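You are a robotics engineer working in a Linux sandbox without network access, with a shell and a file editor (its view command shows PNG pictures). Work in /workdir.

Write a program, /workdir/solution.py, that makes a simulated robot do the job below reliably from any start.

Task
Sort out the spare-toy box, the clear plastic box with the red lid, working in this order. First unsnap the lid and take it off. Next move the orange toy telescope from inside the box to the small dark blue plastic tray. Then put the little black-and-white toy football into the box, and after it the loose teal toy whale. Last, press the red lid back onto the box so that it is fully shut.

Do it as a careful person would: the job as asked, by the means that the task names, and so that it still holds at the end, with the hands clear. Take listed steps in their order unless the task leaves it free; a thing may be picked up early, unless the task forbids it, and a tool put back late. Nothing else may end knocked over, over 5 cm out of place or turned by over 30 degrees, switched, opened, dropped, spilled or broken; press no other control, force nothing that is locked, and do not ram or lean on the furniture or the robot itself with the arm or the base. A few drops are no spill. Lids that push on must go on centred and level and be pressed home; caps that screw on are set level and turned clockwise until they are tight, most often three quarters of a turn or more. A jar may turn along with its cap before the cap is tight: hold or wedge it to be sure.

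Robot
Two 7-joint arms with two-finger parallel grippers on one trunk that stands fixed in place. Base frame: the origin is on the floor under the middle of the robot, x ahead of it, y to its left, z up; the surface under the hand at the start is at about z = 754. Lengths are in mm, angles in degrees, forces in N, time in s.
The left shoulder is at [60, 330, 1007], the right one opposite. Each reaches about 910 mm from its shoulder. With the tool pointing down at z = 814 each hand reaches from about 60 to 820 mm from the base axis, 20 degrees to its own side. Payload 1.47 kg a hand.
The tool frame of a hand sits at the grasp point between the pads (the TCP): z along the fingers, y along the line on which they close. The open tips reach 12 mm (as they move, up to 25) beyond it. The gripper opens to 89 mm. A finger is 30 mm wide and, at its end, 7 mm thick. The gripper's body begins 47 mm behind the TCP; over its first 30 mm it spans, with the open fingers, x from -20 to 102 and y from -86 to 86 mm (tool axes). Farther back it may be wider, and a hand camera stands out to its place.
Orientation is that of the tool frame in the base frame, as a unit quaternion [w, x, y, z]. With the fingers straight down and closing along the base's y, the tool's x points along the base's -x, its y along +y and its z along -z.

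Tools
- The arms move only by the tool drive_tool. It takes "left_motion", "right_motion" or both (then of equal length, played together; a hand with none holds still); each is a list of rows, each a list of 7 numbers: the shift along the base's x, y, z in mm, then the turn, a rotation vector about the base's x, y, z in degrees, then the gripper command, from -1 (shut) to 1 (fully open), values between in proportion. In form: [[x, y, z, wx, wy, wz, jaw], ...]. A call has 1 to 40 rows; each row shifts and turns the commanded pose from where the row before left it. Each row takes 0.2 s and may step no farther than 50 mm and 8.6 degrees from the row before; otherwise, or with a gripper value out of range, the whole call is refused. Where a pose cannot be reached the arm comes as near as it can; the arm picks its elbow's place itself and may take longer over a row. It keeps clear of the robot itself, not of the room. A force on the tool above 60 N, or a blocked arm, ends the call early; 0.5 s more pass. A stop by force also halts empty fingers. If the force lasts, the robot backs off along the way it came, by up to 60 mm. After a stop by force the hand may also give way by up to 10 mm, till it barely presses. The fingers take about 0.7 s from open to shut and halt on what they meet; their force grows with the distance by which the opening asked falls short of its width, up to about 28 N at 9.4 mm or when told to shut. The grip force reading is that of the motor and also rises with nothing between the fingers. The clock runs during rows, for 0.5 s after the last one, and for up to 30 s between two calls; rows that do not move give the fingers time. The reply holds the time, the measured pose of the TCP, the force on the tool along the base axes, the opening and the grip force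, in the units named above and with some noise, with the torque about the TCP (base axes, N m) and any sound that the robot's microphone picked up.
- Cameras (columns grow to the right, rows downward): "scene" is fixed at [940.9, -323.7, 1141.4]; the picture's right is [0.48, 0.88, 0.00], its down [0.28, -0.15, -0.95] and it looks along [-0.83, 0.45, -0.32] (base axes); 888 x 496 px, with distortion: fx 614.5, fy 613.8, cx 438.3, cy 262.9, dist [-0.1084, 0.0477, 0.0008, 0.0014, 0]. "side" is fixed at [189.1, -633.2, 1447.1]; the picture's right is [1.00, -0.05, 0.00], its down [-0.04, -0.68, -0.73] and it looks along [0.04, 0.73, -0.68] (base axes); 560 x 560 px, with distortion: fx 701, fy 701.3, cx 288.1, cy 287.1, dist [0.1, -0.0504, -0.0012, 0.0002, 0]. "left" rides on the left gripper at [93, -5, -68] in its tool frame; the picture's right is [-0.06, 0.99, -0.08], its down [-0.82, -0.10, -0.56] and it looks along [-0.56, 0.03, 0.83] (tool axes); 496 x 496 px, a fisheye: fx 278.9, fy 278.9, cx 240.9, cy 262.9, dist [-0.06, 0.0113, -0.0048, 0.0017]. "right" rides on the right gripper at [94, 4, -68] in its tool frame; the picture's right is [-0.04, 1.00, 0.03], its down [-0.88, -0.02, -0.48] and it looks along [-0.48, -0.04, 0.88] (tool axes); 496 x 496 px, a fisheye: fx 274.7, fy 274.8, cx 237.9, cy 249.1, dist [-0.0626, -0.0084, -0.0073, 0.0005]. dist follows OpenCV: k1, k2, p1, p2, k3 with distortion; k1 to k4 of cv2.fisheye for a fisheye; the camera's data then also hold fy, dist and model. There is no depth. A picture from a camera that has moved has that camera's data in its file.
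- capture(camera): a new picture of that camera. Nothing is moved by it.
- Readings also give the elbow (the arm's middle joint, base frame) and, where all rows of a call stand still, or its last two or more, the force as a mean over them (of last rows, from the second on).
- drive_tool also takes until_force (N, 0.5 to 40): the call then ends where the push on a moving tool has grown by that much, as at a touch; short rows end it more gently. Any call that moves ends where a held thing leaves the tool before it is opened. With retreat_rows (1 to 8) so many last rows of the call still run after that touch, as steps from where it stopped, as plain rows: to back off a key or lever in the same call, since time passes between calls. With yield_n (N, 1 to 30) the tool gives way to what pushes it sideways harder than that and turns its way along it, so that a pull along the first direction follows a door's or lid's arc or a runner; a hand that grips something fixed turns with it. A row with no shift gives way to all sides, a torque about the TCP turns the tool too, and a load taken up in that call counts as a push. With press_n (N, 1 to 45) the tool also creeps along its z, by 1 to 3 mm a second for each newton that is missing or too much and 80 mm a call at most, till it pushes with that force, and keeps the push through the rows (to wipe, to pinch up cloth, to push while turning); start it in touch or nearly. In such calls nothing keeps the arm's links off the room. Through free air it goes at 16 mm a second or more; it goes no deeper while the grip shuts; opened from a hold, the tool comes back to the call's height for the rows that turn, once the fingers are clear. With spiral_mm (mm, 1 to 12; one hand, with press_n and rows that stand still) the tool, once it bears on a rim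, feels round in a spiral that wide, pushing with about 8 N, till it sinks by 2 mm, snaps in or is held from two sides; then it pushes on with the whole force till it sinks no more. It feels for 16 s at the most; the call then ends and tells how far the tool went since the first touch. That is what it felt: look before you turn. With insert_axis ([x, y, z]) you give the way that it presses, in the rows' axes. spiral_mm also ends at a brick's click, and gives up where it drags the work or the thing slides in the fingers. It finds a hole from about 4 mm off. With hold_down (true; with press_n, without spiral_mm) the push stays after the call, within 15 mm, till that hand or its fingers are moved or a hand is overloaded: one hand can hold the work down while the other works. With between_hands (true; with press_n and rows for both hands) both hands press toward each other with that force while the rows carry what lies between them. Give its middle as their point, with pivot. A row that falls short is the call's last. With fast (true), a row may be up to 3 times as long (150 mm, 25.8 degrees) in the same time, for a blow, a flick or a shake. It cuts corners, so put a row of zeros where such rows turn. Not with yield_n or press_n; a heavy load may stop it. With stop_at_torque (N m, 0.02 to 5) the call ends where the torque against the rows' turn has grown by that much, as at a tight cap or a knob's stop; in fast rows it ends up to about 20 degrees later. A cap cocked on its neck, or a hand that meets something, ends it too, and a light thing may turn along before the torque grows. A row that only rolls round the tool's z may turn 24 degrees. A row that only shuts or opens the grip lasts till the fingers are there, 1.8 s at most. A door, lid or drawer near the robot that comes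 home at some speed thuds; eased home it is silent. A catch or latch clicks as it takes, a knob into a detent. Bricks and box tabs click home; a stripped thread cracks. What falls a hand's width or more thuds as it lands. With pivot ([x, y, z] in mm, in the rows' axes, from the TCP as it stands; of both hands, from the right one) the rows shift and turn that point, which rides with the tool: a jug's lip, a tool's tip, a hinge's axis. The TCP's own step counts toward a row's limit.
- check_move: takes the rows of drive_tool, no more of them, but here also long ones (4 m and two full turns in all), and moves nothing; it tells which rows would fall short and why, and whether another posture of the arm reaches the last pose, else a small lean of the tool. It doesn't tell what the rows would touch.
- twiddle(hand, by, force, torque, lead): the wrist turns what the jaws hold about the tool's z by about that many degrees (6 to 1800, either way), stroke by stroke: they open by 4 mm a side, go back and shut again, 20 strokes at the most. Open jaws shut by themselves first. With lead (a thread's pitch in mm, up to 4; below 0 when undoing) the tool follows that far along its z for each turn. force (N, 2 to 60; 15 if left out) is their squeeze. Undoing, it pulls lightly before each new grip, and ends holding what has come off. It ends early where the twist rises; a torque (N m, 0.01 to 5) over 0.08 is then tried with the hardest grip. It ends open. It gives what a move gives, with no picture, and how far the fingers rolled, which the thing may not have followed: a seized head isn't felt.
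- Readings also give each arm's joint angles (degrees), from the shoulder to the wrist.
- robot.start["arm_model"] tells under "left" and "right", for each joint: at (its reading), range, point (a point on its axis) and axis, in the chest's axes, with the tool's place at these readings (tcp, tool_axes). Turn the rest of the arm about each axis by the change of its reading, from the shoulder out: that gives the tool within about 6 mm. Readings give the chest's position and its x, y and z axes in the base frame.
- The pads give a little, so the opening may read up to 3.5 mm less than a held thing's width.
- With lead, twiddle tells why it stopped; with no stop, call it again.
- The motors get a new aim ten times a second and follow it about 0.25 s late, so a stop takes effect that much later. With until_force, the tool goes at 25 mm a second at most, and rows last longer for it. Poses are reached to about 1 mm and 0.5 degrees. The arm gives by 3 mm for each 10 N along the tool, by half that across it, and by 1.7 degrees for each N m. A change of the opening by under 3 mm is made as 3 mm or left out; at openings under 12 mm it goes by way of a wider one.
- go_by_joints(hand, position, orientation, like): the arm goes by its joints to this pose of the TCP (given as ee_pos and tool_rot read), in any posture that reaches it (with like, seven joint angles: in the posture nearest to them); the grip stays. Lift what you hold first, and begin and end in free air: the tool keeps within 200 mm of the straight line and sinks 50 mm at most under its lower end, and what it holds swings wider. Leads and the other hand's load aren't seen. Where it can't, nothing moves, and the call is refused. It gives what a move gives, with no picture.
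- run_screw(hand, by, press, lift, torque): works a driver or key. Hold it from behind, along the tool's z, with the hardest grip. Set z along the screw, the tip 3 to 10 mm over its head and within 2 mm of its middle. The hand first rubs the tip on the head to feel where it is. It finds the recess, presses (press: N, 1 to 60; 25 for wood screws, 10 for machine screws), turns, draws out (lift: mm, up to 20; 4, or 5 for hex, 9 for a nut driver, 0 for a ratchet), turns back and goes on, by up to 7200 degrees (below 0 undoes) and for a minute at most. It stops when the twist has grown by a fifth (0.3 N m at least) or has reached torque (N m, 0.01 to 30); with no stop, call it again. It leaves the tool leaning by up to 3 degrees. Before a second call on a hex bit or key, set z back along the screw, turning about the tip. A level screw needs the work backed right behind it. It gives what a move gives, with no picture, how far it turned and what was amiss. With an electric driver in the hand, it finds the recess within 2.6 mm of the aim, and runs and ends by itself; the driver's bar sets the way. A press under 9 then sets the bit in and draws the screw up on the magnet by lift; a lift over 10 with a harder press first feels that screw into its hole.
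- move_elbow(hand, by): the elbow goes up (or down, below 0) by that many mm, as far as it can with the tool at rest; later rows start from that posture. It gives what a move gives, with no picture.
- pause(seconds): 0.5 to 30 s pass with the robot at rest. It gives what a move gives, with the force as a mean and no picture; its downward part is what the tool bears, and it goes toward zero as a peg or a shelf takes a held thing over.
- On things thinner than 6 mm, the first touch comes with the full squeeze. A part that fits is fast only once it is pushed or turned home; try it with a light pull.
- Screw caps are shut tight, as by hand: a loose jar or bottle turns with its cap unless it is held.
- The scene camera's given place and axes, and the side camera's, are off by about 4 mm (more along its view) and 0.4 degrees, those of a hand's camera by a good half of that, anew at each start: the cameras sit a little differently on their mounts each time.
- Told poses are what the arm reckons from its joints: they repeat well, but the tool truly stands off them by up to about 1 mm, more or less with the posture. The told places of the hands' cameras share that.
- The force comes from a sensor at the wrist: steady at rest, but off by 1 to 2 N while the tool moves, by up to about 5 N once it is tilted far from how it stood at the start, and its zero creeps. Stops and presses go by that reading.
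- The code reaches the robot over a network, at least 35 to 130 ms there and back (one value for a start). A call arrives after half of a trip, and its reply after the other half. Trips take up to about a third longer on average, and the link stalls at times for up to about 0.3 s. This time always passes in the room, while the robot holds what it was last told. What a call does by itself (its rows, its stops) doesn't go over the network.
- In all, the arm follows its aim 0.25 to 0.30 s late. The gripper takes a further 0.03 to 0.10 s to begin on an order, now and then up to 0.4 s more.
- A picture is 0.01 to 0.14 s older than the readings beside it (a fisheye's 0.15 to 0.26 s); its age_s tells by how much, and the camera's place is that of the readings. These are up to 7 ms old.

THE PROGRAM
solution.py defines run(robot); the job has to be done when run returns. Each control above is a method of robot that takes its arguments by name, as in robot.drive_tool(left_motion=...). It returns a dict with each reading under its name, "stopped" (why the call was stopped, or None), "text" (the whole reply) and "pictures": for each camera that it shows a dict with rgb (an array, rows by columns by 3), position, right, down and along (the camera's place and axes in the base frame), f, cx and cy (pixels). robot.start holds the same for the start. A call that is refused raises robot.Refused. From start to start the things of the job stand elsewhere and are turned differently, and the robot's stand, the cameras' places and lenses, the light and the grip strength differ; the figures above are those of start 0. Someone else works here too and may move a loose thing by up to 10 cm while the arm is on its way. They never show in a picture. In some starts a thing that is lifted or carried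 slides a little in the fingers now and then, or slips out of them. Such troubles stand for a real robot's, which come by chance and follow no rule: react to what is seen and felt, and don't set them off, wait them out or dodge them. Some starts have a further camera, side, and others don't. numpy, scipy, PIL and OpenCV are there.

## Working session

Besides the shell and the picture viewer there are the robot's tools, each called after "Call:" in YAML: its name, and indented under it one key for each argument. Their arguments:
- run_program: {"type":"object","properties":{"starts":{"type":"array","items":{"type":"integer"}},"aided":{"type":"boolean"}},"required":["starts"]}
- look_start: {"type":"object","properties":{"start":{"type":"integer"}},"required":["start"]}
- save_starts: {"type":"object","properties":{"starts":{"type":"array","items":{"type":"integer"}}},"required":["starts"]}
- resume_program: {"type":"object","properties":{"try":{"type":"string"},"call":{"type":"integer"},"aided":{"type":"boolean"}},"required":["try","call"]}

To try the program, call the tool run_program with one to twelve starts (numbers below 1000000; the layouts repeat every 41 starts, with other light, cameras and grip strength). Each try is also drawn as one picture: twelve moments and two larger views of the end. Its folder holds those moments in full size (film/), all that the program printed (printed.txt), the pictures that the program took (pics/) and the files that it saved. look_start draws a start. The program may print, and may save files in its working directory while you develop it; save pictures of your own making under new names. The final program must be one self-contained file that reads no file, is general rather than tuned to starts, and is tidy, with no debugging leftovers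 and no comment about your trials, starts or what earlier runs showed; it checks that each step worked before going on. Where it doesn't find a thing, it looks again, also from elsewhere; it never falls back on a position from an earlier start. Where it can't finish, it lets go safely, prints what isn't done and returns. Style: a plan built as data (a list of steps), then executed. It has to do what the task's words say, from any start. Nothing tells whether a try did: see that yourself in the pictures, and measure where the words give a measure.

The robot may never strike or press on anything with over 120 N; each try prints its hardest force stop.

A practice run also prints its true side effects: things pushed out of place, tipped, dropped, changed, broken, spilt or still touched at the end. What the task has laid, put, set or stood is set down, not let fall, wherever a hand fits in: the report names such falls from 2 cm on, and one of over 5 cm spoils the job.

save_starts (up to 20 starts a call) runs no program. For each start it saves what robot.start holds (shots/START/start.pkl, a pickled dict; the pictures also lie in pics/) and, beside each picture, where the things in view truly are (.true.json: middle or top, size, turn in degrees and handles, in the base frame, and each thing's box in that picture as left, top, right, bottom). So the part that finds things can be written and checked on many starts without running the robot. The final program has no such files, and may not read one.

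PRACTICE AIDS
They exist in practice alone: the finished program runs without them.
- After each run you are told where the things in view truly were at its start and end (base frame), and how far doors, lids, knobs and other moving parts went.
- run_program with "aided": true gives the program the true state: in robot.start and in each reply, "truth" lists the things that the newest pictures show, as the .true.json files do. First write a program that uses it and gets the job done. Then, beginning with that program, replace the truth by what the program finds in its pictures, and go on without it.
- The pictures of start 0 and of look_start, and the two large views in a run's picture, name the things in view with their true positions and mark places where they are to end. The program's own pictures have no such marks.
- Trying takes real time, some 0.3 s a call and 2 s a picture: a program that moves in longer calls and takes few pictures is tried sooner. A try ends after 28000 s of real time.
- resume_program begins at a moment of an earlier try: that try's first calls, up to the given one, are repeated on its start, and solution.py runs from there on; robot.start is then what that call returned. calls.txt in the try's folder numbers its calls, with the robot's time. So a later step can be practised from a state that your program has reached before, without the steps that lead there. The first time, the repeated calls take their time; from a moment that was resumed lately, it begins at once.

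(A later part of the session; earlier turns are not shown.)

```bash
cd /workdir/dev && cat mk && cat p1_head.py && cat p2_find.py
```

```text
#!/bin/bash
cd /workdir/dev
cat p1_head.py <(echo) p2_find.py p3_arm.py p4_job.py > full.py
if [ "$1" = clean ]; then cp full.py ../solution.py; else cat full.py p9_log.py $@ > ../solution.py; fi
python3 -c "import sys; sys.dont_write_bytecode=True; sys.path.insert(0,'..'); import solution"; wc -l full.py
"""Sorts out the spare-toy box: lid off, telescope out, football and whale in, lid on.

The lid is wider than the jaws open, so the left hand pinches its raised rim while the right
hand holds the box by its narrow end. The right hand then moves the toys. Things are found with
the hand cameras, and heights by touch. Lengths are in mm, angles in degrees, forces in N.
"""
import itertools
import re
import time
from dataclasses import dataclass, field, replace
from typing import Callable

import cv2
import numpy as np
from scipy import ndimage
from scipy.optimize import least_squares
from scipy.spatial.transform import Rotation

UP = np.array([0.0, 0.0, 1.0])

MAX_ROWS = 40
PICTURE_AGE = 0.25      # seconds by which a picture may lag behind the hand
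FULL_OPENING = 89.0
EMPTY_OPENING = 4.0     # jaws that shut farther than this hold nothing
FINGER_WIDTH = 30.0
FINGER_THICKNESS = 14.0
KNUCKLE_THICKNESS = 30.0
TIP_REACH = 25.0        # from the TCP to the fingertips where they reach farthest
UPRIGHT_REACH = 700.0   # from the shoulder's axis; farther out the tool has to lean
TABLE_GUESS = 754.0
TRAVEL_HEIGHT = 85.0    # fingertips over the table, clear of the box

LID_SIZE = (170.0, 97.5)
LEANING_SIZE = (170.0, 80.0)    # of a lid that leans on the box, seen from above
LID_CORNER = 28.0
LID_HEIGHT = 17.0
LID_RECESS = 4.0        # the middle of the lid lies this far under its rim
LID_RIM = 12.0          # width of the raised rim
LID_TAB = 10.0          # the tab hangs this far under the lid's skirt
BOX_SIZE = (162.0, 89.5)
BOX_CORNER = 25.0
BOX_HEIGHT = 60.5
SHUT_HEIGHT = 68.0      # of the box with its lid on
TRAY_HEIGHT = 24.0
FLOOR_HEIGHT = 4.0      # of the floors of the box and the tray


class Setback(Exception):
    """Something did not go as it should; the step has to be begun anew."""


# ---------------------------------------------------------------------------------- geometry

def direction(angle):
    """The level unit vector with this heading."""
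    return np.array([np.cos(np.radians(angle)), np.sin(np.radians(angle)), 0.0])


def heading_of(vector):
    return float(np.degrees(np.arctan2(vector[1], vector[0])))


def wrap(angle, period=360.0):
    return (angle + period / 2) % period - period / 2


def turn(rotation_vector):
    return Rotation.from_rotvec(rotation_vector, degrees=True).as_matrix()


def turn_between(start, end):
    return Rotation.from_matrix(end @ start.T).as_rotvec(degrees=True)


def at_height(point, z):
    return np.array([point[0], point[1], z], float)


def level_distance(a, b):
    return float(np.hypot(a[0] - b[0], a[1] - b[1]))


def patch(centre, heading, along, across, step=6.0):
    """Points that fill a level rectangle, given by its ranges along and across a heading."""
    a, b = np.meshgrid(*(np.linspace(low, high, int((high - low) / step) + 2)
                         for low, high in (along, across)))
    return centre + np.outer(a, direction(heading)) + np.outer(b, direction(heading + 90))


def rounded_outline(size, corner, step):
    """Points and outward normals round a level rectangle with rounded corners."""
    half = np.array([size[0] / 2 - corner, size[1] / 2 - corner, 0.0])
    hubs = half * np.array([[1, -1, 0], [1, 1, 0], [-1, 1, 0], [-1, -1, 0], [1, -1, 0]])
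    bases, normals = [], []
    for side, (start, end) in enumerate(zip(hubs, hubs[1:])):
        for share in np.arange(0, 1, step / np.linalg.norm(end - start)):
            bases.append(start + share * (end - start))
            normals.append(direction(90 * side))
        for angle in np.arange(0, 90, np.degrees(step / corner)):
            bases.append(end)
            normals.append(direction(90 * side + angle))
    return np.array(bases) + corner * np.array(normals), np.array(normals)


@dataclass
class Thing:
    """Where a thing is: the middle of a toy, or of the top of the lid, the box or the tray."""
    centre: np.ndarray
    heading: float
    size: tuple
    score: float = 1.0
    tilt: np.ndarray = field(default_factory=lambda: np.zeros(3))

    @property
    def axes(self):
        return turn(self.tilt) @ turn(UP * self.heading)

    def point(self, along=0.0, across=0.0, up=0.0):
        return self.centre + self.axes @ (along, across, up)

    def gap(self, points):
        """Level distance of points from the thing's outline, below zero inside it."""
        corner = min(self.size) / 5
        local = np.abs((points - self.centre) @ turn(UP * self.heading))[..., :2]
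        beyond = local - np.array(self.size) / 2 + corner
        return (np.linalg.norm(np.maximum(beyond, 0), axis=-1)
                + np.minimum(beyond.max(axis=-1), 0) - corner)


class Grid:
    """A level raster; its rows run along x and its columns along y."""

    def __init__(self, centre, half_size, step):
        half = np.broadcast_to(half_size, 2)
        self.step = step
        self.corner = np.asarray(centre[:2], float) - half
        self.shape = tuple(int(2 * h / step) + 1 for h in half)

    def place(self, cells, z):
        level = self.corner + np.asarray(cells) * self.step
        return np.concatenate([level, np.full(level.shape[:-1] + (1,), z)], axis=-1)

    def points(self, z):
        return self.place(np.moveaxis(np.indices(self.shape), 0, -1), z)

    def read(self, raster, points):
        cells = (np.atleast_2d(points)[:, :2] - self.corner) / self.step
        return ndimage.map_coordinates(raster, cells.T, order=0)

    def disc(self, diameter):
        cells = int(diameter / self.step) // 2 * 2 + 1
        return cv2.getStructuringElement(cv2.MORPH_ELLIPSE, (cells, cells))


# ----------------------------------------------------------------------------------- cameras

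class View:
    """A picture of a hand camera. `mount` is that camera's correction: a shift and a turn."""

    def __init__(self, picture, tcp, tool_axes, opening, mount):
        self.picture, self.tcp, self.tool_axes, self.mount = picture, tcp, tool_axes, mount
        self.rgb = np.asarray(picture["rgb"], np.float32)
        self.usable = self._unobstructed(opening)

    @property
    def origin(self):
        return np.asarray(self.picture["position"]) + self.tool_axes @ self.mount[:3]

    @property
    def axes(self):
        told = np.column_stack([self.picture[name] for name in ("right", "down", "along")])
        return turn(self.tool_axes @ self.mount[3:]) @ told

    def project(self, points):
        """Columns, rows and angles off the axis (in radians) of points in the base frame."""
        x, y, z = np.moveaxis((points - self.origin) @ self.axes, -1, 0)
        radius = np.maximum(np.hypot(x, y), 1e-9)
        angle = np.minimum(np.arctan2(radius, z), 1.4)
        lens = self.picture
        scale = angle * np.polyval([*lens["dist"][3::-1], 1.0], angle ** 2) / radius
        return lens["f"] * scale * x + lens["cx"], lens["fy"] * scale * y + lens["cy"], angle

    def sample(self, points):
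        """The colours at a 2-D array of points, and which of these are in sight."""
        columns, rows, angle = (part.astype(np.float32) for part in self.project(points))
        seen = cv2.remap(self.usable, columns, rows, cv2.INTER_NEAREST) > 0
        return cv2.remap(self.rgb, columns, rows, cv2.INTER_LINEAR), seen & (angle < 1.2)

    def _unobstructed(self, opening):
        """The pixels inside the lens's circle that the hand's own gripper does not cover."""
        mask = np.zeros(self.rgb.shape[:2], np.uint8)
        lit = cv2.findNonZero((cv2.blur(self.rgb.max(axis=2), (5, 5)) > 25).astype(np.uint8))
        if lit is not None:
            cv2.fillConvexPoly(mask, cv2.convexHull(lit), 1)
        mask = cv2.erode(mask, np.ones((11, 11), np.uint8))
        inner, end = opening / 2 - 2, finger_reach(opening)
        parts = [((-18, 18), (inner, inner + 16), (end - 45, end + 3)),
                 ((-12, 12), (inner, inner + 32), (end - 65, end - 36)),
                 ((-25, 26), (0, 60), (-62, -44)),
                 ((-10, 10), (0, inner + 46), (-62, -40))]
        for part, side in itertools.product(parts, (1, -1)):
            block = np.array(list(itertools.product(*(np.linspace(*span, 5) for span in part))))
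            columns, rows, _ = self.project(self.tcp + block * (1, side, 1) @ self.tool_axes.T)
            hull = cv2.convexHull(np.column_stack([columns, rows]).astype(np.int32))
            cv2.fillConvexPoly(mask, hull, 0)
        return mask


def finger_reach(opening):
    """How far the fingertips stand beyond the TCP; they swing on links as the jaws open."""
    link = 55.0
    return TIP_REACH - link + np.sqrt(link ** 2 - (opening / 2 - 10.0) ** 2)


def blur(image, sigma):
    return cv2.GaussianBlur(np.asarray(image, np.float32), (0, 0), sigma)


def table_grain(view, grid, z):
    """The table's pattern seen from above, and where the view shows the table's colours."""
    colours, seen = view.sample(grid.points(z))
    red, green, blue = np.moveaxis(blur(colours, 1.0), -1, 0)
    reddish = seen & (red > green) & (red > 0.85 * blue)
    level = np.log(red + 10)
    spread = 6.0 / grid.step
    local_mean = blur(level * reddish, spread) / (blur(reddish, spread) + 1e-3)
    return (level - local_mean) * reddish, reddish


def grain_matches(views, grid, z, search):
    """For pairs of views, the rays (in camera axes) that meet at the same spots of the grain."""
    half, margin = int(22 / grid.step), int(search / grid.step)
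    edge = half + margin
    grains = [table_grain(view, grid, z) for view in views]
    for first, second in itertools.combinations(range(len(views)), 2):
        (grain, valid), (other_grain, other_valid) = grains[first], grains[second]
        shared = ndimage.minimum_filter(valid & other_valid, 2 * half + 1)
        cells, other_cells = [], []
        for i, j in itertools.product(*(range(edge, n - edge, 2 * half) for n in grid.shape)):
            if not shared[i, j]:
                continue
            fit = cv2.matchTemplate(other_grain[i - edge:i + edge + 1, j - edge:j + edge + 1],
                                    grain[i - half:i + half + 1, j - half:j + half + 1],
                                    cv2.TM_CCOEFF_NORMED)
            a, b = np.unravel_index(fit.argmax(), fit.shape)
            if fit[a, b] > 0.8 and 0 < min(a, b) and max(a, b) < 2 * margin:
                cells.append((i, j))
                other_cells.append((i + a - margin + peak_offset(fit[a - 1:a + 2, b]),
                                    j + b - margin + peak_offset(fit[a, b - 1:b + 2])))
        if cells:
            yield [(view, (grid.place(spots, z) - view.origin) @ view.axes)
                   for view, spots in ((views[first], cells), (views[second], other_cells))]


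def peak_offset(values):
    """Where a parabola through three samples peaks, counted from the middle one."""
    before, middle, after = values
    return 0.5 * (after - before) / np.maximum(2 * middle - before - after, 1e-6)


def calibrate(views, mounts, grid, table, table_doubt):
    """Corrects the camera mounts till all views agree on the grain; gives the table's height."""
    doubts = np.r_[np.tile([3.0, 3.0, 3.0, 0.3, 0.3, 0.3], len(mounts)), table_doubt]

    def apply(values):
        for mount, part in zip(mounts, values[:-1].reshape(-1, 6)):
            mount[:] = part
        return table + values[-1]

    def on_table(view, rays, z):
        rays, origin = rays @ view.axes.T, view.origin
        return origin[:2] + rays[:, :2] * (z - origin[2]) / rays[:, 2:]

    def misfit(values, matches):
        z = apply(values)
        apart = np.concatenate([(on_table(*a, z) - on_table(*b, z)).ravel() for a, b in matches])
        return np.r_[np.sign(apart) * np.sqrt(np.log1p(apart ** 2)), values / doubts]

    values = np.r_[np.concatenate(mounts), 0.0]
    for search in (30.0, 8.0):
        matches = list(grain_matches(views, grid, apply(values), search))
        if matches:
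            values = least_squares(misfit, values, x_scale=doubts, args=(matches,)).x
    return apply(values)


class TableMap:
    """Where the table is bare: wherever two views show the same grain at its height."""

    def __init__(self, views, grid, z):
        self.grid = grid
        bare = np.zeros(grid.shape, bool)
        spread = 8.0 / grid.step
        grains = [table_grain(view, grid, z) for view in views]
        for (a, a_valid), (b, b_valid) in itertools.combinations(grains, 2):
            power = np.sqrt(blur(a * a, spread) * blur(b * b, spread))
            bare |= a_valid & b_valid & (blur(a * b, spread) > 0.8 * power + 1e-4)
        bare = cv2.morphologyEx(bare.astype(np.uint8), cv2.MORPH_OPEN, grid.disc(30))
        bare = cv2.morphologyEx(bare, cv2.MORPH_CLOSE, grid.disc(40))
        labels, _ = ndimage.label(bare)
        if not labels.any():
            raise Setback("the table is not in sight")
        self.bare = labels == 1 + np.bincount(labels.ravel())[1:].argmax()
        hull = cv2.convexHull(cv2.findNonZero(self.bare.astype(np.uint8)))
        self.extent = cv2.fillConvexPoly(np.zeros_like(bare), hull, 1) > 0
        self.past_edge = np.maximum.accumulate(self.extent, axis=0)

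    def exempt(self, thing):
        """Leaves out a thing whose place is kept track of by itself."""
        self.bare |= self.extent & (thing.gap(self.grid.points(0.0)) < 35)

    def bare_share(self, points):
        return self.grid.read(self.bare, points).mean()

    def clutter_share(self, points):
        return (self.grid.read(self.past_edge, points) > self.grid.read(self.bare, points)).mean()


# ---------------------------------------------------------------------------- finding things

def paleness(colours):
    """Rises from the red table to the milky plastic of the box."""
    return colours[..., 1:2] + 0.3 * colours[..., 2:3] - 0.8 * colours[..., 0:1]


def tint(colours):
    """The colours with little weight on their white part, so that highlights hardly count."""
    return colours @ np.array([[1.0, 0.0, 0.3], [-1.0, 2.0, 0.0], [0.0, -2.0, 0.0]], np.float32)


def search_outline(view, grid, z, size, corner, clear):
    """The best place for the level outline of the clear box, or else of the plain red lid."""
    colours, seen = view.sample(grid.points(z))
    colours = blur(colours, 0.8)
    seen = ndimage.binary_erosion(seen, iterations=2)
    slope_x, slope_y = np.gradient((paleness if clear else tint)(colours), axis=(0, 1))
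    edges = []
    for cos, sin, _ in map(direction, np.arange(0, 360, 15)):
        outward = slope_x * cos + slope_y * sin
        across = -outward[..., 0] if clear else np.linalg.norm(outward, axis=2)
        along = np.linalg.norm(slope_y * cos - slope_x * sin, axis=2)
        edges.append((across - along) / (np.abs(across) + along + 4) * seen)
    roughness = blur(np.sqrt((slope_x ** 2 + slope_y ** 2).sum(axis=2)), 1.5)
    plain_red = seen * (colours[..., 0] > 1.1 * colours[..., 1]) / (1 + (roughness / 4) ** 2)

    pad = int(max(size) / grid.step)
    edges = [np.pad(edge.astype(np.float32), pad) for edge in edges]
    plain_red = np.pad(plain_red, pad)

    def shifted(raster, offset):
        i, j = np.rint(offset[:2] / grid.step).astype(int) + pad
        return raster[i:i + grid.shape[0], j:j + grid.shape[1]]

    points, normals = rounded_outline(size, corner, 10.0)
    best = None
    for heading in np.arange(-90.0, 90.0, 3.0):
        axes = turn(UP * heading)
        score = sum(shifted(edges[round((heading + heading_of(normal)) / 15) % 24], axes @ point)
                    for point, normal in zip(points, normals)) / len(points)
        if not clear:
            inside = patch(np.zeros(3), heading, (-55, 55), (-20, 20), 25.0)
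            score *= 0.4 + 0.6 * sum(shifted(plain_red, point) for point in inside) / len(inside)
        cell = np.unravel_index(score.argmax(), score.shape)
        if best is None or score[cell] > best.score:
            best = Thing(grid.place(cell, z), heading, size, float(score[cell]))
    return best


def fit_outline(view, thing, corner, clear, tilt_doubts=(0.01, 0.01)):
    """Fits an outline to the edges in a view, with leeway to tilt about its long and short axes.

    The score of the result is the share of the outline in sight that lies on an edge.
    """
    upper, lower = (1.0, 4.0) if clear else (3.0, LID_HEIGHT)
    outline, normals = rounded_outline(thing.size, corner, 3.0)
    doubts = np.array([30.0, 30.0, 30.0, 30.0, *tilt_doubts])

    def moved(change):
        return replace(thing, centre=thing.centre + change[:3], heading=thing.heading + change[3],
                       tilt=thing.tilt + turn(UP * thing.heading)[:, :2] @ change[4:])

    def misses(change, silhouette, planes):
        pose = moved(change)
        return ((pose.centre + silhouette @ pose.axes.T - view.origin) * planes).sum(axis=1)

    def misfit(change, silhouette, planes):
        miss = misses(change, silhouette, planes) / 0.6
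        return np.r_[np.sign(miss) * np.sqrt(np.log1p(miss ** 2)), change / doubts]

    change = np.zeros(6)
    for search in (7.0, 4.0, 3.0, 3.0):
        pose = moved(change)
        facing = (((view.origin - pose.centre) @ pose.axes - outline) * normals).sum(axis=1) > 0
        silhouette = outline - np.outer(np.where(facing, lower, upper), UP)
        points, outward = pose.centre + silhouette @ pose.axes.T, normals @ pose.axes.T
        offsets = np.arange(-search, search + 0.1, 0.25)
        colours, seen = view.sample(points[:, None] + offsets[:, None] * outward[:, None])
        slope = ndimage.gaussian_filter1d(colours, 2.0, axis=1, order=1, mode="nearest")
        strength = -paleness(slope)[..., 0] if clear else np.linalg.norm(tint(slope), axis=2)
        strength = ndimage.uniform_filter1d(np.sqrt(strength.clip(0)), 5, axis=0, mode="wrap")
        found = offsets[(strength * (1 - 0.3 * (offsets / search) ** 2)).argmax(axis=1)]
        planes = np.cross(points + found[:, None] * outward - view.origin,
                          np.cross(pose.axes[:, 2], outward))
        planes /= np.linalg.norm(planes, axis=1, keepdims=True)
        in_sight = seen.all(axis=1)
        evidence = (silhouette[in_sight], planes[in_sight])
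        change = least_squares(misfit, change, x_scale=doubts, args=evidence).x
    on_edge = np.abs(misses(change, *evidence)) < 0.7
    return replace(moved(change), score=on_edge.sum() / max(len(on_edge), 0.7 * len(outline)))


def blobs(mask, grid, z, areas):
    """The connected parts of a mask with an area in a range, each with its cells."""
    labels, _ = ndimage.label(mask)
    for label, window in enumerate(ndimage.find_objects(labels), 1):
        cells = np.argwhere(labels[window] == label) + [part.start for part in window]
        if areas[0] < len(cells) * grid.step ** 2 < areas[1]:
            middle, sides, angle = cv2.minAreaRect(cells.astype(np.float32))
            heading = wrap(angle if sides[0] >= sides[1] else angle + 90, 180)
            size = tuple((side + 1) * grid.step for side in sorted(sides, reverse=True))
            yield Thing(grid.place(middle, z), heading, size), cells


def blue_shades(view, grid, z):
    """Where a view is strongly bluish, and the hue there: 0 for pure blue, 1 for cyan."""
    colours, seen = view.sample(grid.points(z))
    red, green, blue = np.moveaxis(blur(colours, 0.7), -1, 0)
    return seen & (blue > 1.35 * red + 15), (green - red) / np.maximum(blue - red, 1)


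def closeness(value, ideal, tolerance):
    return float(np.exp(-0.5 * ((value - ideal) / tolerance) ** 2))


def ramp(value, nothing, full):
    return float(np.clip((value - nothing) / (full - nothing), 0, 1))


def rated(lid, rough):
    return replace(lid, score=ramp(lid.score, 0.55, 1.0) * ramp(rough.score, 0.12, 0.4))


def lid_candidates(view, grid, table):
    """Plain red outlines, at the height of the box or lying lower."""
    for height in (SHUT_HEIGHT, LID_HEIGHT + LID_TAB / 2):
        rough = search_outline(view, grid, table + height - 3, LID_SIZE, LID_CORNER, clear=False)
        yield rated(fit_lid(view, replace(rough, centre=rough.centre + 3 * UP)), rough)


def loose_lid_candidates(view, grid, table):
    """A lid that is off may also lean on one of its long sides."""
    lids = list(lid_candidates(view, grid, table))
    if max(lid.score for lid in lids) < 0.75:
        rough = search_outline(view, grid, table + 42, LEANING_SIZE, LID_CORNER, clear=False)
        for lean, shift in itertools.product((-58, -46, -34, -20, 20, 40), range(-12, 13, 6)):
            lid = replace(rough, centre=rough.point(0, shift), size=LID_SIZE,
                          tilt=lean * direction(rough.heading))
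            lid = fit_lid(view, replace(lid, centre=lid.point(up=LID_HEIGHT / 2)))
            lowest = min(lid.point(0, side * LID_SIZE[1] / 2, -LID_HEIGHT)[2] for side in (1, -1))
            lid.score *= 0.97 * ramp(lowest - table, -20, -6)
            lids.append(rated(lid, rough))
    return lids


def fit_lid(view, lid, tilt_doubts=(5.0, 5.0)):
    return fit_outline(view, lid, LID_CORNER, False, tilt_doubts)


def box_candidates(view, grid, table):
    """The milky rim of the open box."""
    rough = search_outline(view, grid, table + BOX_HEIGHT, BOX_SIZE, BOX_CORNER, clear=True)
    box = fit_outline(view, rough, BOX_CORNER, clear=True)
    yield replace(box, score=ramp(box.score, 0.6, 0.95) * ramp(rough.score, 0.25, 0.5))


def tray_candidates(view, grid, table):
    """Deep blue, filled rectangles."""
    z = table + TRAY_HEIGHT
    bluish, hue = blue_shades(view, grid, z)
    mask = ndimage.binary_fill_holes(bluish & (hue < 0.6)).astype(np.uint8)
    mask = cv2.morphologyEx(mask, cv2.MORPH_OPEN, grid.disc(12))
    for tray, cells in blobs(mask, grid, z, (6000, 20000)):
        filled = len(cells) * grid.step ** 2 / np.prod(tray.size)
        yield replace(tray, score=closeness(filled, 1, 0.15) * closeness(tray.size[0], 140, 28)
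                      * closeness(tray.size[1], 84, 20))


def whale_candidates(view, grid, table):
    """Teal patches of the whale's size; the heading points to the thick end."""
    z = table + 8
    bluish, hue = blue_shades(view, grid, z)
    mask = ndimage.binary_fill_holes(bluish & (hue > 0.45) & (hue < 1.1))
    depth = ndimage.distance_transform_edt(mask)
    for whale, cells in blobs(mask, grid, z, (150, 1100)):
        index, middle = tuple(cells.T), cells.mean(axis=0)
        forward = np.linalg.eigh(np.cov(cells.T))[1][:, 1]
        forward *= np.copysign(1.0, depth[index] ** 3 @ (cells - middle) @ forward)
        middle += forward * np.percentile((cells - middle) @ forward, (0.5, 99.5)).mean()
        score = (closeness(np.median(hue[index]), 0.73, 0.19) * closeness(whale.size[0], 39, 10)
                 * closeness(depth[index].max() * grid.step, 8.5, 2.5))
        yield Thing(grid.place(middle, z), heading_of(forward), (39.0, 25.0), score)


def football_candidates(view, grid, table):
    """Small white discs with dark spots."""
    diameter = 17.0
    z = table + diameter / 2 + 1
    colours, seen = view.sample(grid.points(z))
    red, green, blue = np.moveaxis(colours, -1, 0)
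    white = np.minimum(np.minimum(green, blue), 1.2 * red) - 0.7 * (red - green).clip(0)
    white = white.clip(1) * seen
    coolness = green / (red + 1)
    filled = cv2.morphologyEx(white, cv2.MORPH_CLOSE, grid.disc(9))
    solid = cv2.morphologyEx(filled, cv2.MORPH_OPEN, grid.disc(9))
    ground = cv2.morphologyEx(filled, cv2.MORPH_OPEN, grid.disc(27))
    standout = blur((solid - ground) / (solid + 20), 3 / grid.step)
    peaks = (standout > 0.1) & (standout == cv2.dilate(standout, grid.disc(diameter)))
    for cell in np.argwhere(peaks):
        around = patch(grid.place(cell, z), 0, (-13, 13), (-13, 13), grid.step)
        level = grid.read(filled, around)
        inside = around[level > (solid[tuple(cell)] + ground[tuple(cell)]) / 2]
        if len(inside) < 20:
            continue
        centre = inside.mean(axis=0)
        narrow, wide = 4 * np.sqrt(np.linalg.eigvalsh(np.cov(inside[:, :2].T)).clip(0))
        core = around[np.linalg.norm(around - centre, axis=1) < 6.5]
        shades = grid.read(white, core)
        median, bright = np.percentile(shades, (60, 90))
        spots = np.percentile(shades / (grid.read(filled, core) + 1), 4)
        faintest = np.interp(np.linalg.norm(view.origin - centre), (190, 340), (0.76, 1.0))
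        hue = np.median(grid.read(coolness, core)[shades >= median])
        ring = centre + diameter * np.array([direction(a) for a in range(0, 360, 10)])
        outside = np.percentile(grid.read(filled, ring), 75)
        score = (closeness(narrow, 16, 3.5) * closeness(wide, 18, 5)
                 * ramp(spots, faintest, faintest - 0.28) * ramp(outside / (median + 1), 1.0, 0.7)
                 * ramp(hue, 0.8, 0.95) * ramp(hue, 1.8, 1.5) * ramp(bright, 50, 100)
                 * grid.read(seen, ring).mean() ** 2)
        yield Thing(centre, 0.0, (diameter, diameter), float(score))


def telescope_candidates(view, grid, table):
    """Orange bars with a green band; the heading points from the band to the longer part."""
    z = table + FLOOR_HEIGHT + 10
    colours, seen = view.sample(grid.points(z))
    red, green, blue = np.moveaxis(blur(colours, 0.7), -1, 0)
    orange = seen * (red > 1.05 * green) * ((green - blue) / (green + 20)).clip(0)
    banded = seen & (green > 1.15 * red + 5) & (green > 1.1 * blue)
    for band, _ in blobs(banded, grid, z, (50, 450)):
        around = patch(band.centre, 0, (-14, 14), (-14, 14), grid.step)
        level = np.percentile(grid.read(orange, around), 85)
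        close = np.linalg.norm(grid.points(z) - band.centre, axis=2) < 48
        mask = (close & (banded | (orange > max(0.6 * level, 0.1)))).astype(np.uint8)
        mask = cv2.morphologyEx(mask, cv2.MORPH_CLOSE, grid.disc(5))

        def bar_fit(pose):
            heading, shift = pose
            middle = band.centre + shift * direction(heading)
            inner = patch(middle, heading, (-32, 32), (-5, 5), 2.0)
            flanks = patch(middle, heading, (-30, 30), (-15, 15), 2.0)[[*range(32), *range(-32, 0)]]
            return grid.read(mask, inner).mean() - 0.5 * grid.read(mask, flanks).mean()

        poses = np.array(list(itertools.product(np.arange(-90, 90, 4.0), np.arange(-9, 10, 1.5))))
        fits = np.array([bar_fit(pose) for pose in poses])
        best = poses[fits.argmax()]
        alike = (fits > fits.max() - 0.04) & (np.abs(poses[:, 0] - best[0]) < 20)
        heading, shift = poses[alike].mean(axis=0)
        yield Thing(band.centre + shift * direction(heading), heading + 180 * (shift < 0),
                    (66.0, 21.0), float(fits.max()))
```

```bash
cd /workdir/dev && cat p3_arm.py
```

```text
# -------------------------------------------------------------------------------------- arms

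@dataclass
class Pose:
    """A hand's pose: its fingertips, the way its camera looks, and its tilt from upright."""
    tip: np.ndarray
    heading: float
    tilt: np.ndarray = field(default_factory=lambda: np.zeros(3))

    @classmethod
    def of_tool(cls, tcp, axes):
        hinge = np.cross(axes[:, 2], UP)
        sine = np.linalg.norm(hinge)
        tilt = hinge / max(sine, 1e-9) * np.degrees(np.arctan2(sine, -axes[2, 2]))
        return cls(tcp + TIP_REACH * axes[:, 2], heading_of(turn(-tilt) @ -axes[:, 0]), tilt)

    @property
    def axes(self):
        return turn(self.tilt) @ turn(UP * self.heading) @ np.diag([-1.0, 1.0, -1.0])

    @property
    def tcp(self):
        return self.tip - TIP_REACH * self.axes[:, 2]

    def shifted(self, shift):
        return replace(self, tip=self.tip + shift)

    def raised_to(self, z):
        return replace(self, tip=at_height(self.tip, z))

    def toward(self, other, share):
        return Pose(self.tip + share * (other.tip - self.tip),
                    self.heading + share * wrap(other.heading - self.heading),
                    self.tilt + share * (other.tilt - self.tilt))


class Arm:
    """One arm with its gripper and camera. Both arms share the readings and the sounds heard."""

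    def __init__(self, robot, side, readings, sounds):
        self.robot, self.side, self.readings, self.sounds = robot, side, readings, sounds
        self.sign = 1.0 if side == "left" else -1.0
        self.shoulder = np.add(readings["chest position"], readings["arm_model"][side]["point"][0])
        self.mount = np.zeros(6)
        self.aim = self.pose
        self.asked_opening = self.opening

    def reading(self, name):
        return np.asarray(self.readings[f"{self.side}_{name}"], float)

    @property
    def pose(self):
        axes = Rotation.from_quat(np.roll(self.reading("tool_rot"), -1)).as_matrix()
        return Pose.of_tool(self.reading("ee_pos"), axes)

    @property
    def opening(self):
        return float(self.reading("gripper_width"))

    def radius(self, point):
        return level_distance(point, self.shoulder)

    def roll(self, pose):
        """About the last joint's angle at a pose: zero where the camera faces the shoulder."""
        return wrap(pose.heading - heading_of(self.shoulder - pose.tip))

    @property
    def present_roll(self):
        joint = self.sign * self.reading("joint angles")[-1]
        return joint + wrap(self.roll(self.aim) - joint)

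    def over(self, tip, heading):
        """The hand pointing down at a place: upright, or leaning out where that is too far."""
        outward = heading_of(tip - self.shoulder)
        lean = np.clip((self.radius(tip) - UPRIGHT_REACH) / 4, 0, 35)
        return Pose(np.asarray(tip, float), heading, lean * direction(outward - 90))

    def path(self, waypoints, step):
        """One pose for each row on the way through the waypoints, within the wrist's range."""
        path, start, start_roll = [], self.aim, self.present_roll
        for end in waypoints:
            swing = self.roll(end) - start_roll
            shares = np.linspace(0, 1, 21)

            def along(share):
                pose = start.toward(end, share)
                facing = heading_of(self.shoulder - pose.tip)
                return replace(pose, heading=facing + start_roll + share * swing)

            turning = max(np.linalg.norm(turn_between(along(a).axes, along(b).axes)) / (b - a)
                          for a, b in zip(shares, shares[1:]))
            rows = int(max(np.linalg.norm(end.tcp - start.tcp) / step, turning / 8)) + 1
            path += [along((row + 1) / rows) for row in range(rows)]
            start, start_roll = end, self.roll(end)
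        return path

    def drive(self, path, **options):
        """Runs the rows of a path; gives the reason if they were stopped."""
        jaw = float(np.clip(2 * self.asked_opening / FULL_OPENING - 1, -1, 1))
        for first in range(0, len(path), MAX_ROWS):
            part = path[first:first + MAX_ROWS]
            rows = np.array([[*(b.tcp - a.tcp), *turn_between(a.axes, b.axes), jaw]
                             for a, b in zip([self.aim] + part, part)])
            reply = self.robot.drive_tool(**{f"{self.side}_motion": rows.tolist()}, **options)
            self.take_in(reply)
            self.aim = self.pose if reply["stopped"] else self.likely_aim(part[-1])
            if reply["stopped"]:
                return reply["stopped"]
        return None

    def likely_aim(self, asked):
        """The pose that the next rows count from: the one asked for, unless that was too far."""
        if np.linalg.norm(self.pose.tip - asked.tip) < 2.5:
            return asked.toward(self.pose, 0.2)
        return asked if np.linalg.norm(self.reading("contact_force")) > 4 else self.pose

    def take_in(self, reply):
        self.readings.update(reply)
        for heard in re.findall(r"heard:(.*)", reply["text"]):
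            self.sounds.extend(re.findall(r"[a-z]+", heard))

    def move(self, *waypoints, opening=None, step=45.0, **options):
        """Goes through the waypoints, and makes sure that the hand got there."""
        if opening is not None:
            self.asked_opening = opening
        stopped = self.drive(self.path(waypoints, step), **options)
        if stopped:
            raise Setback(f"the {self.side} arm was {stopped}")
        if np.linalg.norm(self.pose.tip - waypoints[-1].tip) > 8:
            raise Setback(f"the {self.side} hand fell short of its aim")

    def feel(self, path, force):
        """Follows a path till the hand meets something; tells whether it did."""
        stopped = self.drive(path, until_force=force)
        if stopped and "force" not in stopped:
            raise Setback(f"the {self.side} arm was {stopped}")
        return bool(stopped)

    def touch_down(self, expected, force=1.5, beyond=7.0, up=UP):
        """Lowers the hand till it touches; gives how far over the expected height that was.

        An early touch counts only if it is felt twice, since motion disturbs the force reading.
        """
        base, last = self.aim.shifted(-(self.aim.tip @ up) * up), np.inf
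        while True:
            z = self.aim.tip @ up
            near = min(z - 1.5, expected + 9)
            levels = np.r_[np.arange(z - 3, near, -4.5), np.arange(near, expected - beyond, -1.5)]
            if not self.feel([base.shifted(level * up) for level in levels], force):
                raise Setback(f"the {self.side} hand felt nothing under it")
            over = self.pose.tip @ up - expected
            if over < 3 or over > last - 1.5:
                return over
            last = over

    def set_jaws(self, opening):
        self.asked_opening = opening
        self.drive([self.aim])
        return self.opening

    def look(self):
        time.sleep(PICTURE_AGE)
        reply = self.robot.capture(camera=self.side)
        self.take_in(reply)
        return View(reply["pictures"][self.side], self.pose.tcp, self.pose.axes, self.opening,
                    self.mount)
```

```bash
cd /workdir/dev && sed -n 1,420p p4_job.py
```

```text
# --------------------------------------------------------------------------------------- job

FINDERS = {"lid": (lid_candidates, 2.0), "loose lid": (loose_lid_candidates, 2.0),
           "box": (box_candidates, 2.0), "tray": (tray_candidates, 1.0),
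           "telescope": (telescope_candidates, 1.0), "football": (football_candidates, 1.0),
           "whale": (whale_candidates, 1.0)}
TOYS = ("telescope", "football", "whale")
CONTAINERS = ("box", "tray")
WORKSPACE = ((500.0, 0.0), (380.0, 600.0))      # its middle and half its size
LOOKOUTS = [("left", 430, 260, 90), ("right", 430, -140, -90), ("left", 400, 200, 180),
            ("right", 480, -150, 180), ("right", 330, -60, -90), ("right", 480, 60, -90)]
LOOKOUT_HEIGHT = 310.0
HINT, SURE = 0.25, 0.55                         # scores of a sight worth a closer look, or a grip
RIM_OFFSET = (LID_SIZE[1] - LID_RIM) / 2        # from the lid's middle to the pinch
PINCH_OPENING = LID_RIM + 10.0
LID_DROOP = 2.0                                 # by this angle its free side hangs from the pinch
UNSNAP_SPOT = -40.0                             # along the lid: over the hand that holds the box
HOLD_TILT = 68.0
WRIST_CLEARANCE = 182.0                         # of the holding wrist from the left arm's column
HEADINGS = np.arange(0, 360, 7.5)
TOY_MARGINS = (10.0, 7.0, 4.5)                  # between a toy and each open finger


@dataclass(frozen=True)
class Grip:
    """A way to take a toy: where along it, with the hand turned by how much, give or take."""
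    along: float
    width: float
    angle: float = 0.0
    slack: float = 10.0


GRIPS = {"telescope": [Grip(6, 21), Grip(-8, 21), Grip(20, 21)],
         "football": [Grip(0, 17, slack=300)],
         "whale": [Grip(-15, 19, slack=7), Grip(0, 40, angle=90, slack=4), Grip(7, 27)]}


def rim_pose(lid, up, along=0.0):
    """The left hand over the rim of the lid's left side."""
    return Pose(lid.point(along, RIM_OFFSET, up), lid.heading + 180, lid.tilt)


def pinched_lid(pose, along=0.0):
    """Where the lid is when a hand at this pose pinches its rim."""
    rim = Thing(pose.tip, wrap(pose.heading - 180), LID_SIZE, tilt=pose.tilt)
    return replace(rim, centre=rim.point(-along, -RIM_OFFSET, LID_RECESS))


def holding_pose(box, along, across, z):
    """The right hand, nearly level and with its camera up, pointing at the box's near end."""
    return Pose(at_height(box.point(along, across), z), box.heading + 180,
                HOLD_TILT * direction(box.heading - 90))


class Job:
    """What is known of the table and the things on it, and the actions that the plan calls."""

    def __init__(self, robot):
        self.robot = robot
        self.sounds = []
        readings = dict(robot.start)
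        self.arms = {side: Arm(robot, side, readings, self.sounds) for side in ("left", "right")}
        self.left, self.right = self.arms.values()
        self.table = TABLE_GUESS
        self.survey_views = []
        self.map = None
        self.things = {}
        self.held = {}
        self.view = None
        self.box_home = None
        self.box_held_at = None
        self.lid_shut = True
        self.pinch_spot = 0.0
        self.failed_grips = []
        self.attempt = 0

    def perform(self, step):
        """Tries a step till it has worked, starting afresh from empty hands after a setback."""
        for self.attempt in range(step.attempts):
            try:
                self.let_go()
                step.action(self, *step.arguments)
                return True
            except (Setback, self.robot.Refused) as setback:
                print(f"{step.title}: {setback}")
        return False

    # ---- moving about

    def travel(self, arm, goal, opening=None):
        """Goes to a pose over the things on the table, turning where the camera has room."""
        level = self.table + TRAVEL_HEIGHT
        if arm.aim.tip[2] < level - 5 and level_distance(arm.aim.tip, goal.tip) > 10:
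            arm.move(arm.aim.raised_to(level), step=20.0)
        end = goal.raised_to(max(goal.tip[2], level))
        route = [end]
        if self.map and self.swept_clutter(arm, route) > 0.2:
            rolls = np.clip(arm.present_roll, -170, 170), arm.roll(end)
            spots = [arm.aim.toward(end, share).tip - (back, 0, 0)
                     for share in (0, 0.5, 1) for back in (0, 100)]
            detours = [[arm.over(spot, heading_of(arm.shoulder - spot) + roll) for roll in rolls]
                       + [end] for spot in spots if arm.radius(spot) > 220]
            route = min([route] + detours, key=lambda route: self.swept_clutter(arm, route)
                        + 0.03 * len(arm.path(route, 45.0)))
        arm.move(*route, opening=opening, step=30.0 if arm in self.held else 45.0)
        if goal.tip[2] < end.tip[2]:
            arm.move(goal, step=5.0, until_force=4)

    def swept_clutter(self, arm, route):
        return sum(self.camera_clutter(pose) for pose in arm.path(route, 45.0)
                   if pose.tip[2] < self.table + 220)

    def camera_clutter(self, pose):
        return self.map.clutter_share(patch(pose.tip, pose.heading, (-150, -60), (-45, 45), 15.0))

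    def rest(self, arm):
        tip = np.array([300.0, arm.sign * 450.0, self.table + 270.0])
        if np.linalg.norm(arm.aim.tip - tip) > 20:
            self.travel(arm, Pose(tip, heading_of(arm.shoulder - tip)))

    def engage(self, arm):
        """Leaves the room over the table to one arm."""
        self.rest(self.left if arm is self.right else self.right)

    def crowding(self, points, names, margin):
        """How deep the points reach into the named things and a margin round them."""
        return sum(max(margin - self.things[name].gap(points).min(), 0)
                   for name in names if name in self.things)

    def awkwardness(self, arm, pose):
        """A cost for turning the wrist far, and for bringing the camera low over clutter."""
        roll = arm.roll(pose)
        return (8 * self.camera_clutter(pose) + 10 * max(abs(roll) - 150, 0)
                + abs(roll - arm.present_roll) / 300)

    def best_heading(self, arm, tip, wanted, slack):
        """A heading near the wanted line that suits the arm."""
        return min(wanted + HEADINGS, key=lambda heading: self.awkwardness(arm, Pose(tip, heading))
                   + (wrap(heading - wanted, 180) / slack) ** 2)

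    def free_place(self, name, thing, preferred):
        """The place nearest to the preferred one where a thing can lie on the bare table."""
        half = np.array(thing.size) / 2 + 12
        others = [other for other in self.things if other != name]

        def cost(centre):
            area = patch(centre, thing.heading, (-half[0], half[0]), (-half[1], half[1]), 10.0)
            return (level_distance(centre, preferred) + 1500 * (1 - self.map.bare_share(area))
                    + 20 * self.crowding(area, others, 25)
                    + 100 * self.camera_clutter(rim_pose(replace(thing, centre=centre), 0)))

        return min([preferred, *patch(preferred, thing.heading, (-150, 150), (-300, 150), 20.0)],
                   key=cost)

    def let_go(self):
        """Sets down whatever the hands hold, and lifts them clear."""
        self.listen()
        if self.held.get(self.left) == "lid" and self.lid_shut:
            self.release(self.left)
        for arm, name in list(self.held.items()):
            if name == "box":
                continue
            if arm.opening < EMPTY_OPENING:
                self.note_loss(arm)
            elif name == "lid":
                self.set_lid_aside()
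            else:
                self.set_toy_aside(arm, name)
        if self.held.get(self.right) == "box":
            self.release_box()

    def note_loss(self, arm):
        """What has slipped out of a hand is to be sought under that hand."""
        name = self.held.pop(arm)
        if name == "lid":
            self.things[name] = pinched_lid(arm.pose, self.pinch_spot)
        else:
            self.things[name].centre = arm.pose.tip

    def release(self, arm):
        arm.set_jaws(arm.opening + 11)
        self.held.pop(arm, None)
        arm.move(arm.aim.raised_to(max(self.table + TRAVEL_HEIGHT, arm.aim.tip[2] + 25)), step=20.0)

    def withdraw(self):
        for arm in self.arms.values():
            self.rest(arm)

    # ---- looking

    def survey(self):
        """Corrects the cameras, maps the bare table and finds the things on it."""
        views = [arm.look() for arm in self.arms.values()]
        for side, x, y, heading in LOOKOUTS[:3]:
            arm = self.arms[side]
            arm.move(Pose(np.array([x, y, self.table + LOOKOUT_HEIGHT]), heading))
            views.append(arm.look())
        self.survey_views = views
        self.table = self.calibrate(10.0)
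        self.map = TableMap(views, Grid(*WORKSPACE, 2.0), self.table)
        for name in ("lid", "tray", "whale", "football"):
            if self.spot(name, views, *WORKSPACE, HINT):
                self.map.exempt(self.things[name])

    def calibrate(self, table_doubt):
        return calibrate(self.survey_views, [arm.mount for arm in self.arms.values()],
                         Grid(*WORKSPACE, 2.0), self.table, table_doubt)

    def spot(self, name, views, middle, half_size, least_score=SURE):
        """The likeliest sight of a thing in a region, if any; it stands free, not in clutter."""
        finder, step = FINDERS["loose lid" if name == "lid" and not self.lid_shut else name]
        grid = Grid(middle, half_size, step)
        sights = [thing for view in views for thing in finder(view, grid, self.table)]
        for thing in sights:
            reach = thing.size[0] / 2 + 40
            ground = patch(thing.centre, 0.0, (-reach, reach), (-reach, reach))
            if name not in TOYS:
                ground = ground[thing.gap(ground) > 20]
            thing.score *= ((1 - self.map.clutter_share(ground))
                            * ramp(self.map.bare_share(ground), 0.1, 0.4))

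        def credit(thing):
            last = self.things.get(name)
            moved = level_distance(thing.centre, last.centre) if last else np.inf
            return thing.score * (1 + 0.3 * closeness(moved, 0, 15))

        sights = [thing for thing in sights if thing.score > least_score]
        best = max(sights, key=credit, default=None)
        if best:
            self.things[name] = best
        return best

    def search(self, arm, name):
        """Looks for a thing all over the table, from one lookout after another."""
        best_score = HINT
        for side, x, y, heading in sorted(LOOKOUTS, key=lambda lookout: lookout[0] != arm.side):
            scout = self.arms[side]
            self.engage(scout)
            self.travel(scout, Pose(np.array([x, y, self.table + LOOKOUT_HEIGHT]), heading))
            if self.spot(name, [scout.look()], *WORKSPACE, best_score):
                best_score = self.things[name].score
            if best_score > SURE:
                break
        if best_score == HINT:
            raise Setback(f"the {name} is nowhere in sight")
        self.engage(arm)

    def locate(self, arm, name, viewpoint, opening=None):
        """Looks at a thing from close by, and follows it if it is not where it was last seen."""
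        self.engage(arm)
        for _ in range(5):
            if name not in self.things:
                self.search(arm, name)
            expected = self.things[name]
            self.travel(arm, viewpoint(expected), opening)
            self.view = arm.look()
            found = self.spot(name, [self.view], expected.centre, 130 + expected.size[0] / 2, HINT)
            if found and level_distance(found.centre, expected.centre) > 20:
                continue
            if found and found.score > SURE - 0.05 * min(self.attempt, 4):
                return found
            del self.things[name]
        raise Setback(f"the {name} cannot be made out from close by")

    def locate_lid(self):
        return self.locate(self.left, "lid", self.overview, PINCH_OPENING)

    def overview(self, thing):
        """The left hand with its camera straight over the lid or the box."""
        tip = thing.centre - 50 * direction(thing.heading) + 80 * UP
        return self.left.over(tip, thing.heading + 180)

    def locate_container(self, arm, name):
        def viewpoint(container):
            past = 40.0 if name == "box" else 58.0
            return self.peering_pose(arm, container, self.heading_in(arm, name), past)

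        return self.locate(arm, name, viewpoint)

    def peering_pose(self, arm, thing, heading, past=40.0):
        """The hand a little past a thing, so that its camera looks down on it steeply."""
        tip = at_height(thing.centre + past * direction(heading), self.table + TRAVEL_HEIGHT)
        return arm.over(tip, heading)

    def heading_in(self, arm, name):
        """The jaws open along the box, which is too narrow for them, but across the tray."""
        container = self.things[name]
        if name == "box":
            return self.best_heading(arm, container.centre, container.heading + 90, 3.0)
        return self.best_heading(arm, container.centre, container.heading, 20.0)

    def lies_in(self, name, container):
        return (container in self.things
                and self.things[container].gap(self.things[name].centre) < -3)

    # ---- the lid

    def take_off_lid(self):
        lid = self.locate_lid()
        if self.lid_shut:
            for name in ("tray", "whale", "football"):
                self.spot(name, [self.view], lid.centre, 250)
            self.pinch(replace(lid, tilt=np.zeros(3)), UNSNAP_SPOT)
            self.steady_box()
            self.unsnap()
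        elif self.lies_aside(lid):
            return
        else:
            self.pinch(lid)
        self.let_go()
        if not self.lies_aside(self.locate_lid()):
            raise Setback("the lid does not lie beside the box")

    def lies_aside(self, lid):
        return lid.centre[2] < self.table + 35 and np.linalg.norm(lid.tilt) < 10

    def pinch(self, lid, along=0.0):
        """Takes the lid by its rim: one finger in the recess, the other on the skirt."""
        leaning = np.linalg.norm(lid.tilt) > 30
        self.travel(self.left, rim_pose(lid, 20, along), PINCH_OPENING - 5 * leaning)
        leeway = (0.01, 0.01) if self.lid_shut else (0.3, 0.3)
        seen = fit_lid(self.left.look(), lid, leeway)
        if seen.score < 0.55 or np.linalg.norm(seen.centre - lid.centre) > 6:
            raise Setback("the lid is not where it was")
        lid = self.things["lid"] = seen
        if self.lies_aside(lid):    # resting on its tab, it tips toward the finger that presses it
            lid = replace(lid, centre=lid.point(0, 1), tilt=lid.tilt - 3 * direction(lid.heading))
        grip, normal = rim_pose(lid, -LID_RECESS, along), lid.axes[:, 2]
        self.left.move(grip.shifted(12 * normal), step=10.0)
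        if abs(self.left.touch_down(grip.tip @ normal, force=2.0, beyond=10.0, up=normal)) > 8:
            raise Setback("the fingers missed the lid's recess")
        self.left.move(self.left.aim.shifted(-0.7 * normal))
        if abs(self.left.set_jaws(0) - LID_RIM) > 4:
            self.release(self.left)
            raise Setback("the fingers missed the lid's rim")
        self.held[self.left], self.pinch_spot = "lid", along

    def steady_box(self):
        """Brings the box, pinched by its lid, to where the right hand can hold it, and holds it."""
        lid = pinched_lid(self.left.pose, self.pinch_spot)
        self.table = lid.centre[2] - SHUT_HEIGHT
        self.calibrate(0.5)
        box = Thing(at_height(lid.centre, self.table + BOX_HEIGHT), lid.heading, BOX_SIZE)
        self.things["box"] = box
        self.box_home = self.box_home or box
        self.box_held_at = self.holding_place()
        self.slide_box(self.box_held_at)
        self.hold_box()

    def unsnap(self):
        """Pulls up the pinched rim till the lid pops off and no longer tugs at the hand."""
        start = self.left.aim
        for lift in (12, 18, 24):
            self.left.move(start.shifted(lift * UP), step=1.3, until_force=40)
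            self.listen()
            if not self.lid_shut or self.left.reading("contact_force")[2] > -1.5:
                self.lid_shut = False
                return
        self.left.move(start, step=3.0)
        raise Setback("the lid did not come off")

    def listen(self):
        """Keeps track of the lid by its sounds: it pops off and snaps home."""
        for sound in self.sounds:
            self.lid_shut = {"pop": False, "snap": True}.get(sound, self.lid_shut)
        self.sounds.clear()

    def holding_place(self):
        """The nearest place for the box at which the right hand has room to hold it."""
        box = self.things["box"]
        others = ("tray", "whale", "football")
        caution = 12.0 * min(self.attempt, 4)

        def cost(place):
            effort = level_distance(place.centre, box.centre) + 2 * abs(place.heading - box.heading)
            lane = patch(place.centre, place.heading, (-225, -30), (-65, 65), 12.0)
            body = patch(place.centre, place.heading, (-80, 80), (-45, 45), 12.0)
            wrist = [place.point(along) for along in (-285, -320, -345)]
            faults = (self.right.radius(place.centre) - UPRIGHT_REACH + 30,
                      self.right.radius(wrist[1]) - 590 + caution,
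                      WRIST_CLEARANCE + caution - min(map(self.left.radius, wrist)),
                      -25 - place.heading, place.heading - 45)
            return (effort + 10 * np.clip(faults, 0, None).sum()
                    + 10 * self.crowding(np.vstack([lane, body]), others, 6)
                    + 500 * (1 - self.map.bare_share(body)))

        shifts = itertools.product((-105, -75, -50, -30, -15, 0, 15, 30, 60, 100), repeat=2)
        return min((replace(box, centre=box.centre + (*shift, 0), heading=box.heading + swing)
                    for shift in shifts for swing in (-24, -16, -8, 0, 8, 16, 28, 45)), key=cost)

    def slide_box(self, place):
        """Slides the box over the table by the pinched lid."""
        box = self.things["box"]
        if level_distance(place.centre, box.centre) + abs(place.heading - box.heading) > 1:
            goal = rim_pose(place, 0, self.pinch_spot).raised_to(self.left.aim.tip[2])
            stages = [self.left.aim.toward(goal, share) for share in np.linspace(0.1, 1, 10)]
            self.left.move(*stages, step=6.0)
            self.things.update(box=place, lid=pinched_lid(self.left.aim, self.pinch_spot))

    def hold_box(self):
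        box, high, low = self.things["box"], self.table + 100, self.table + 15
        beside = holding_pose(box, -90, -160, high)
        self.travel(self.right, replace(beside, tilt=np.zeros(3)), FULL_OPENING)
        self.held[self.right] = "box"
        self.right.move(beside, holding_pose(box, -88, 0, high), step=30.0)
        self.right.move(holding_pose(box, -88, 0, low), step=5.0, until_force=5)
        self.right.move(holding_pose(box, -35, 0, low), step=5.0, until_force=6)
        if abs(self.right.set_jaws(0) - BOX_SIZE[1] + 10) > 8:
            raise Setback("the right hand has no hold of the box")

    def release_box(self):
        box, high = self.things["box"], self.table + 100
        beside = holding_pose(box, -90, -160, high)
        self.right.set_jaws(FULL_OPENING)
        if self.right.aim.tip[2] < high - 10:
            behind = holding_pose(box, -90, 0, self.right.aim.tip[2] + 3)
            swung = replace(box, centre=behind.tip, heading=box.heading + 12)   # off the left arm
            self.right.move(behind, holding_pose(swung, 0, 0, high), step=20.0)
        self.right.move(beside, replace(beside, tilt=np.zeros(3)))
        del self.held[self.right]
```

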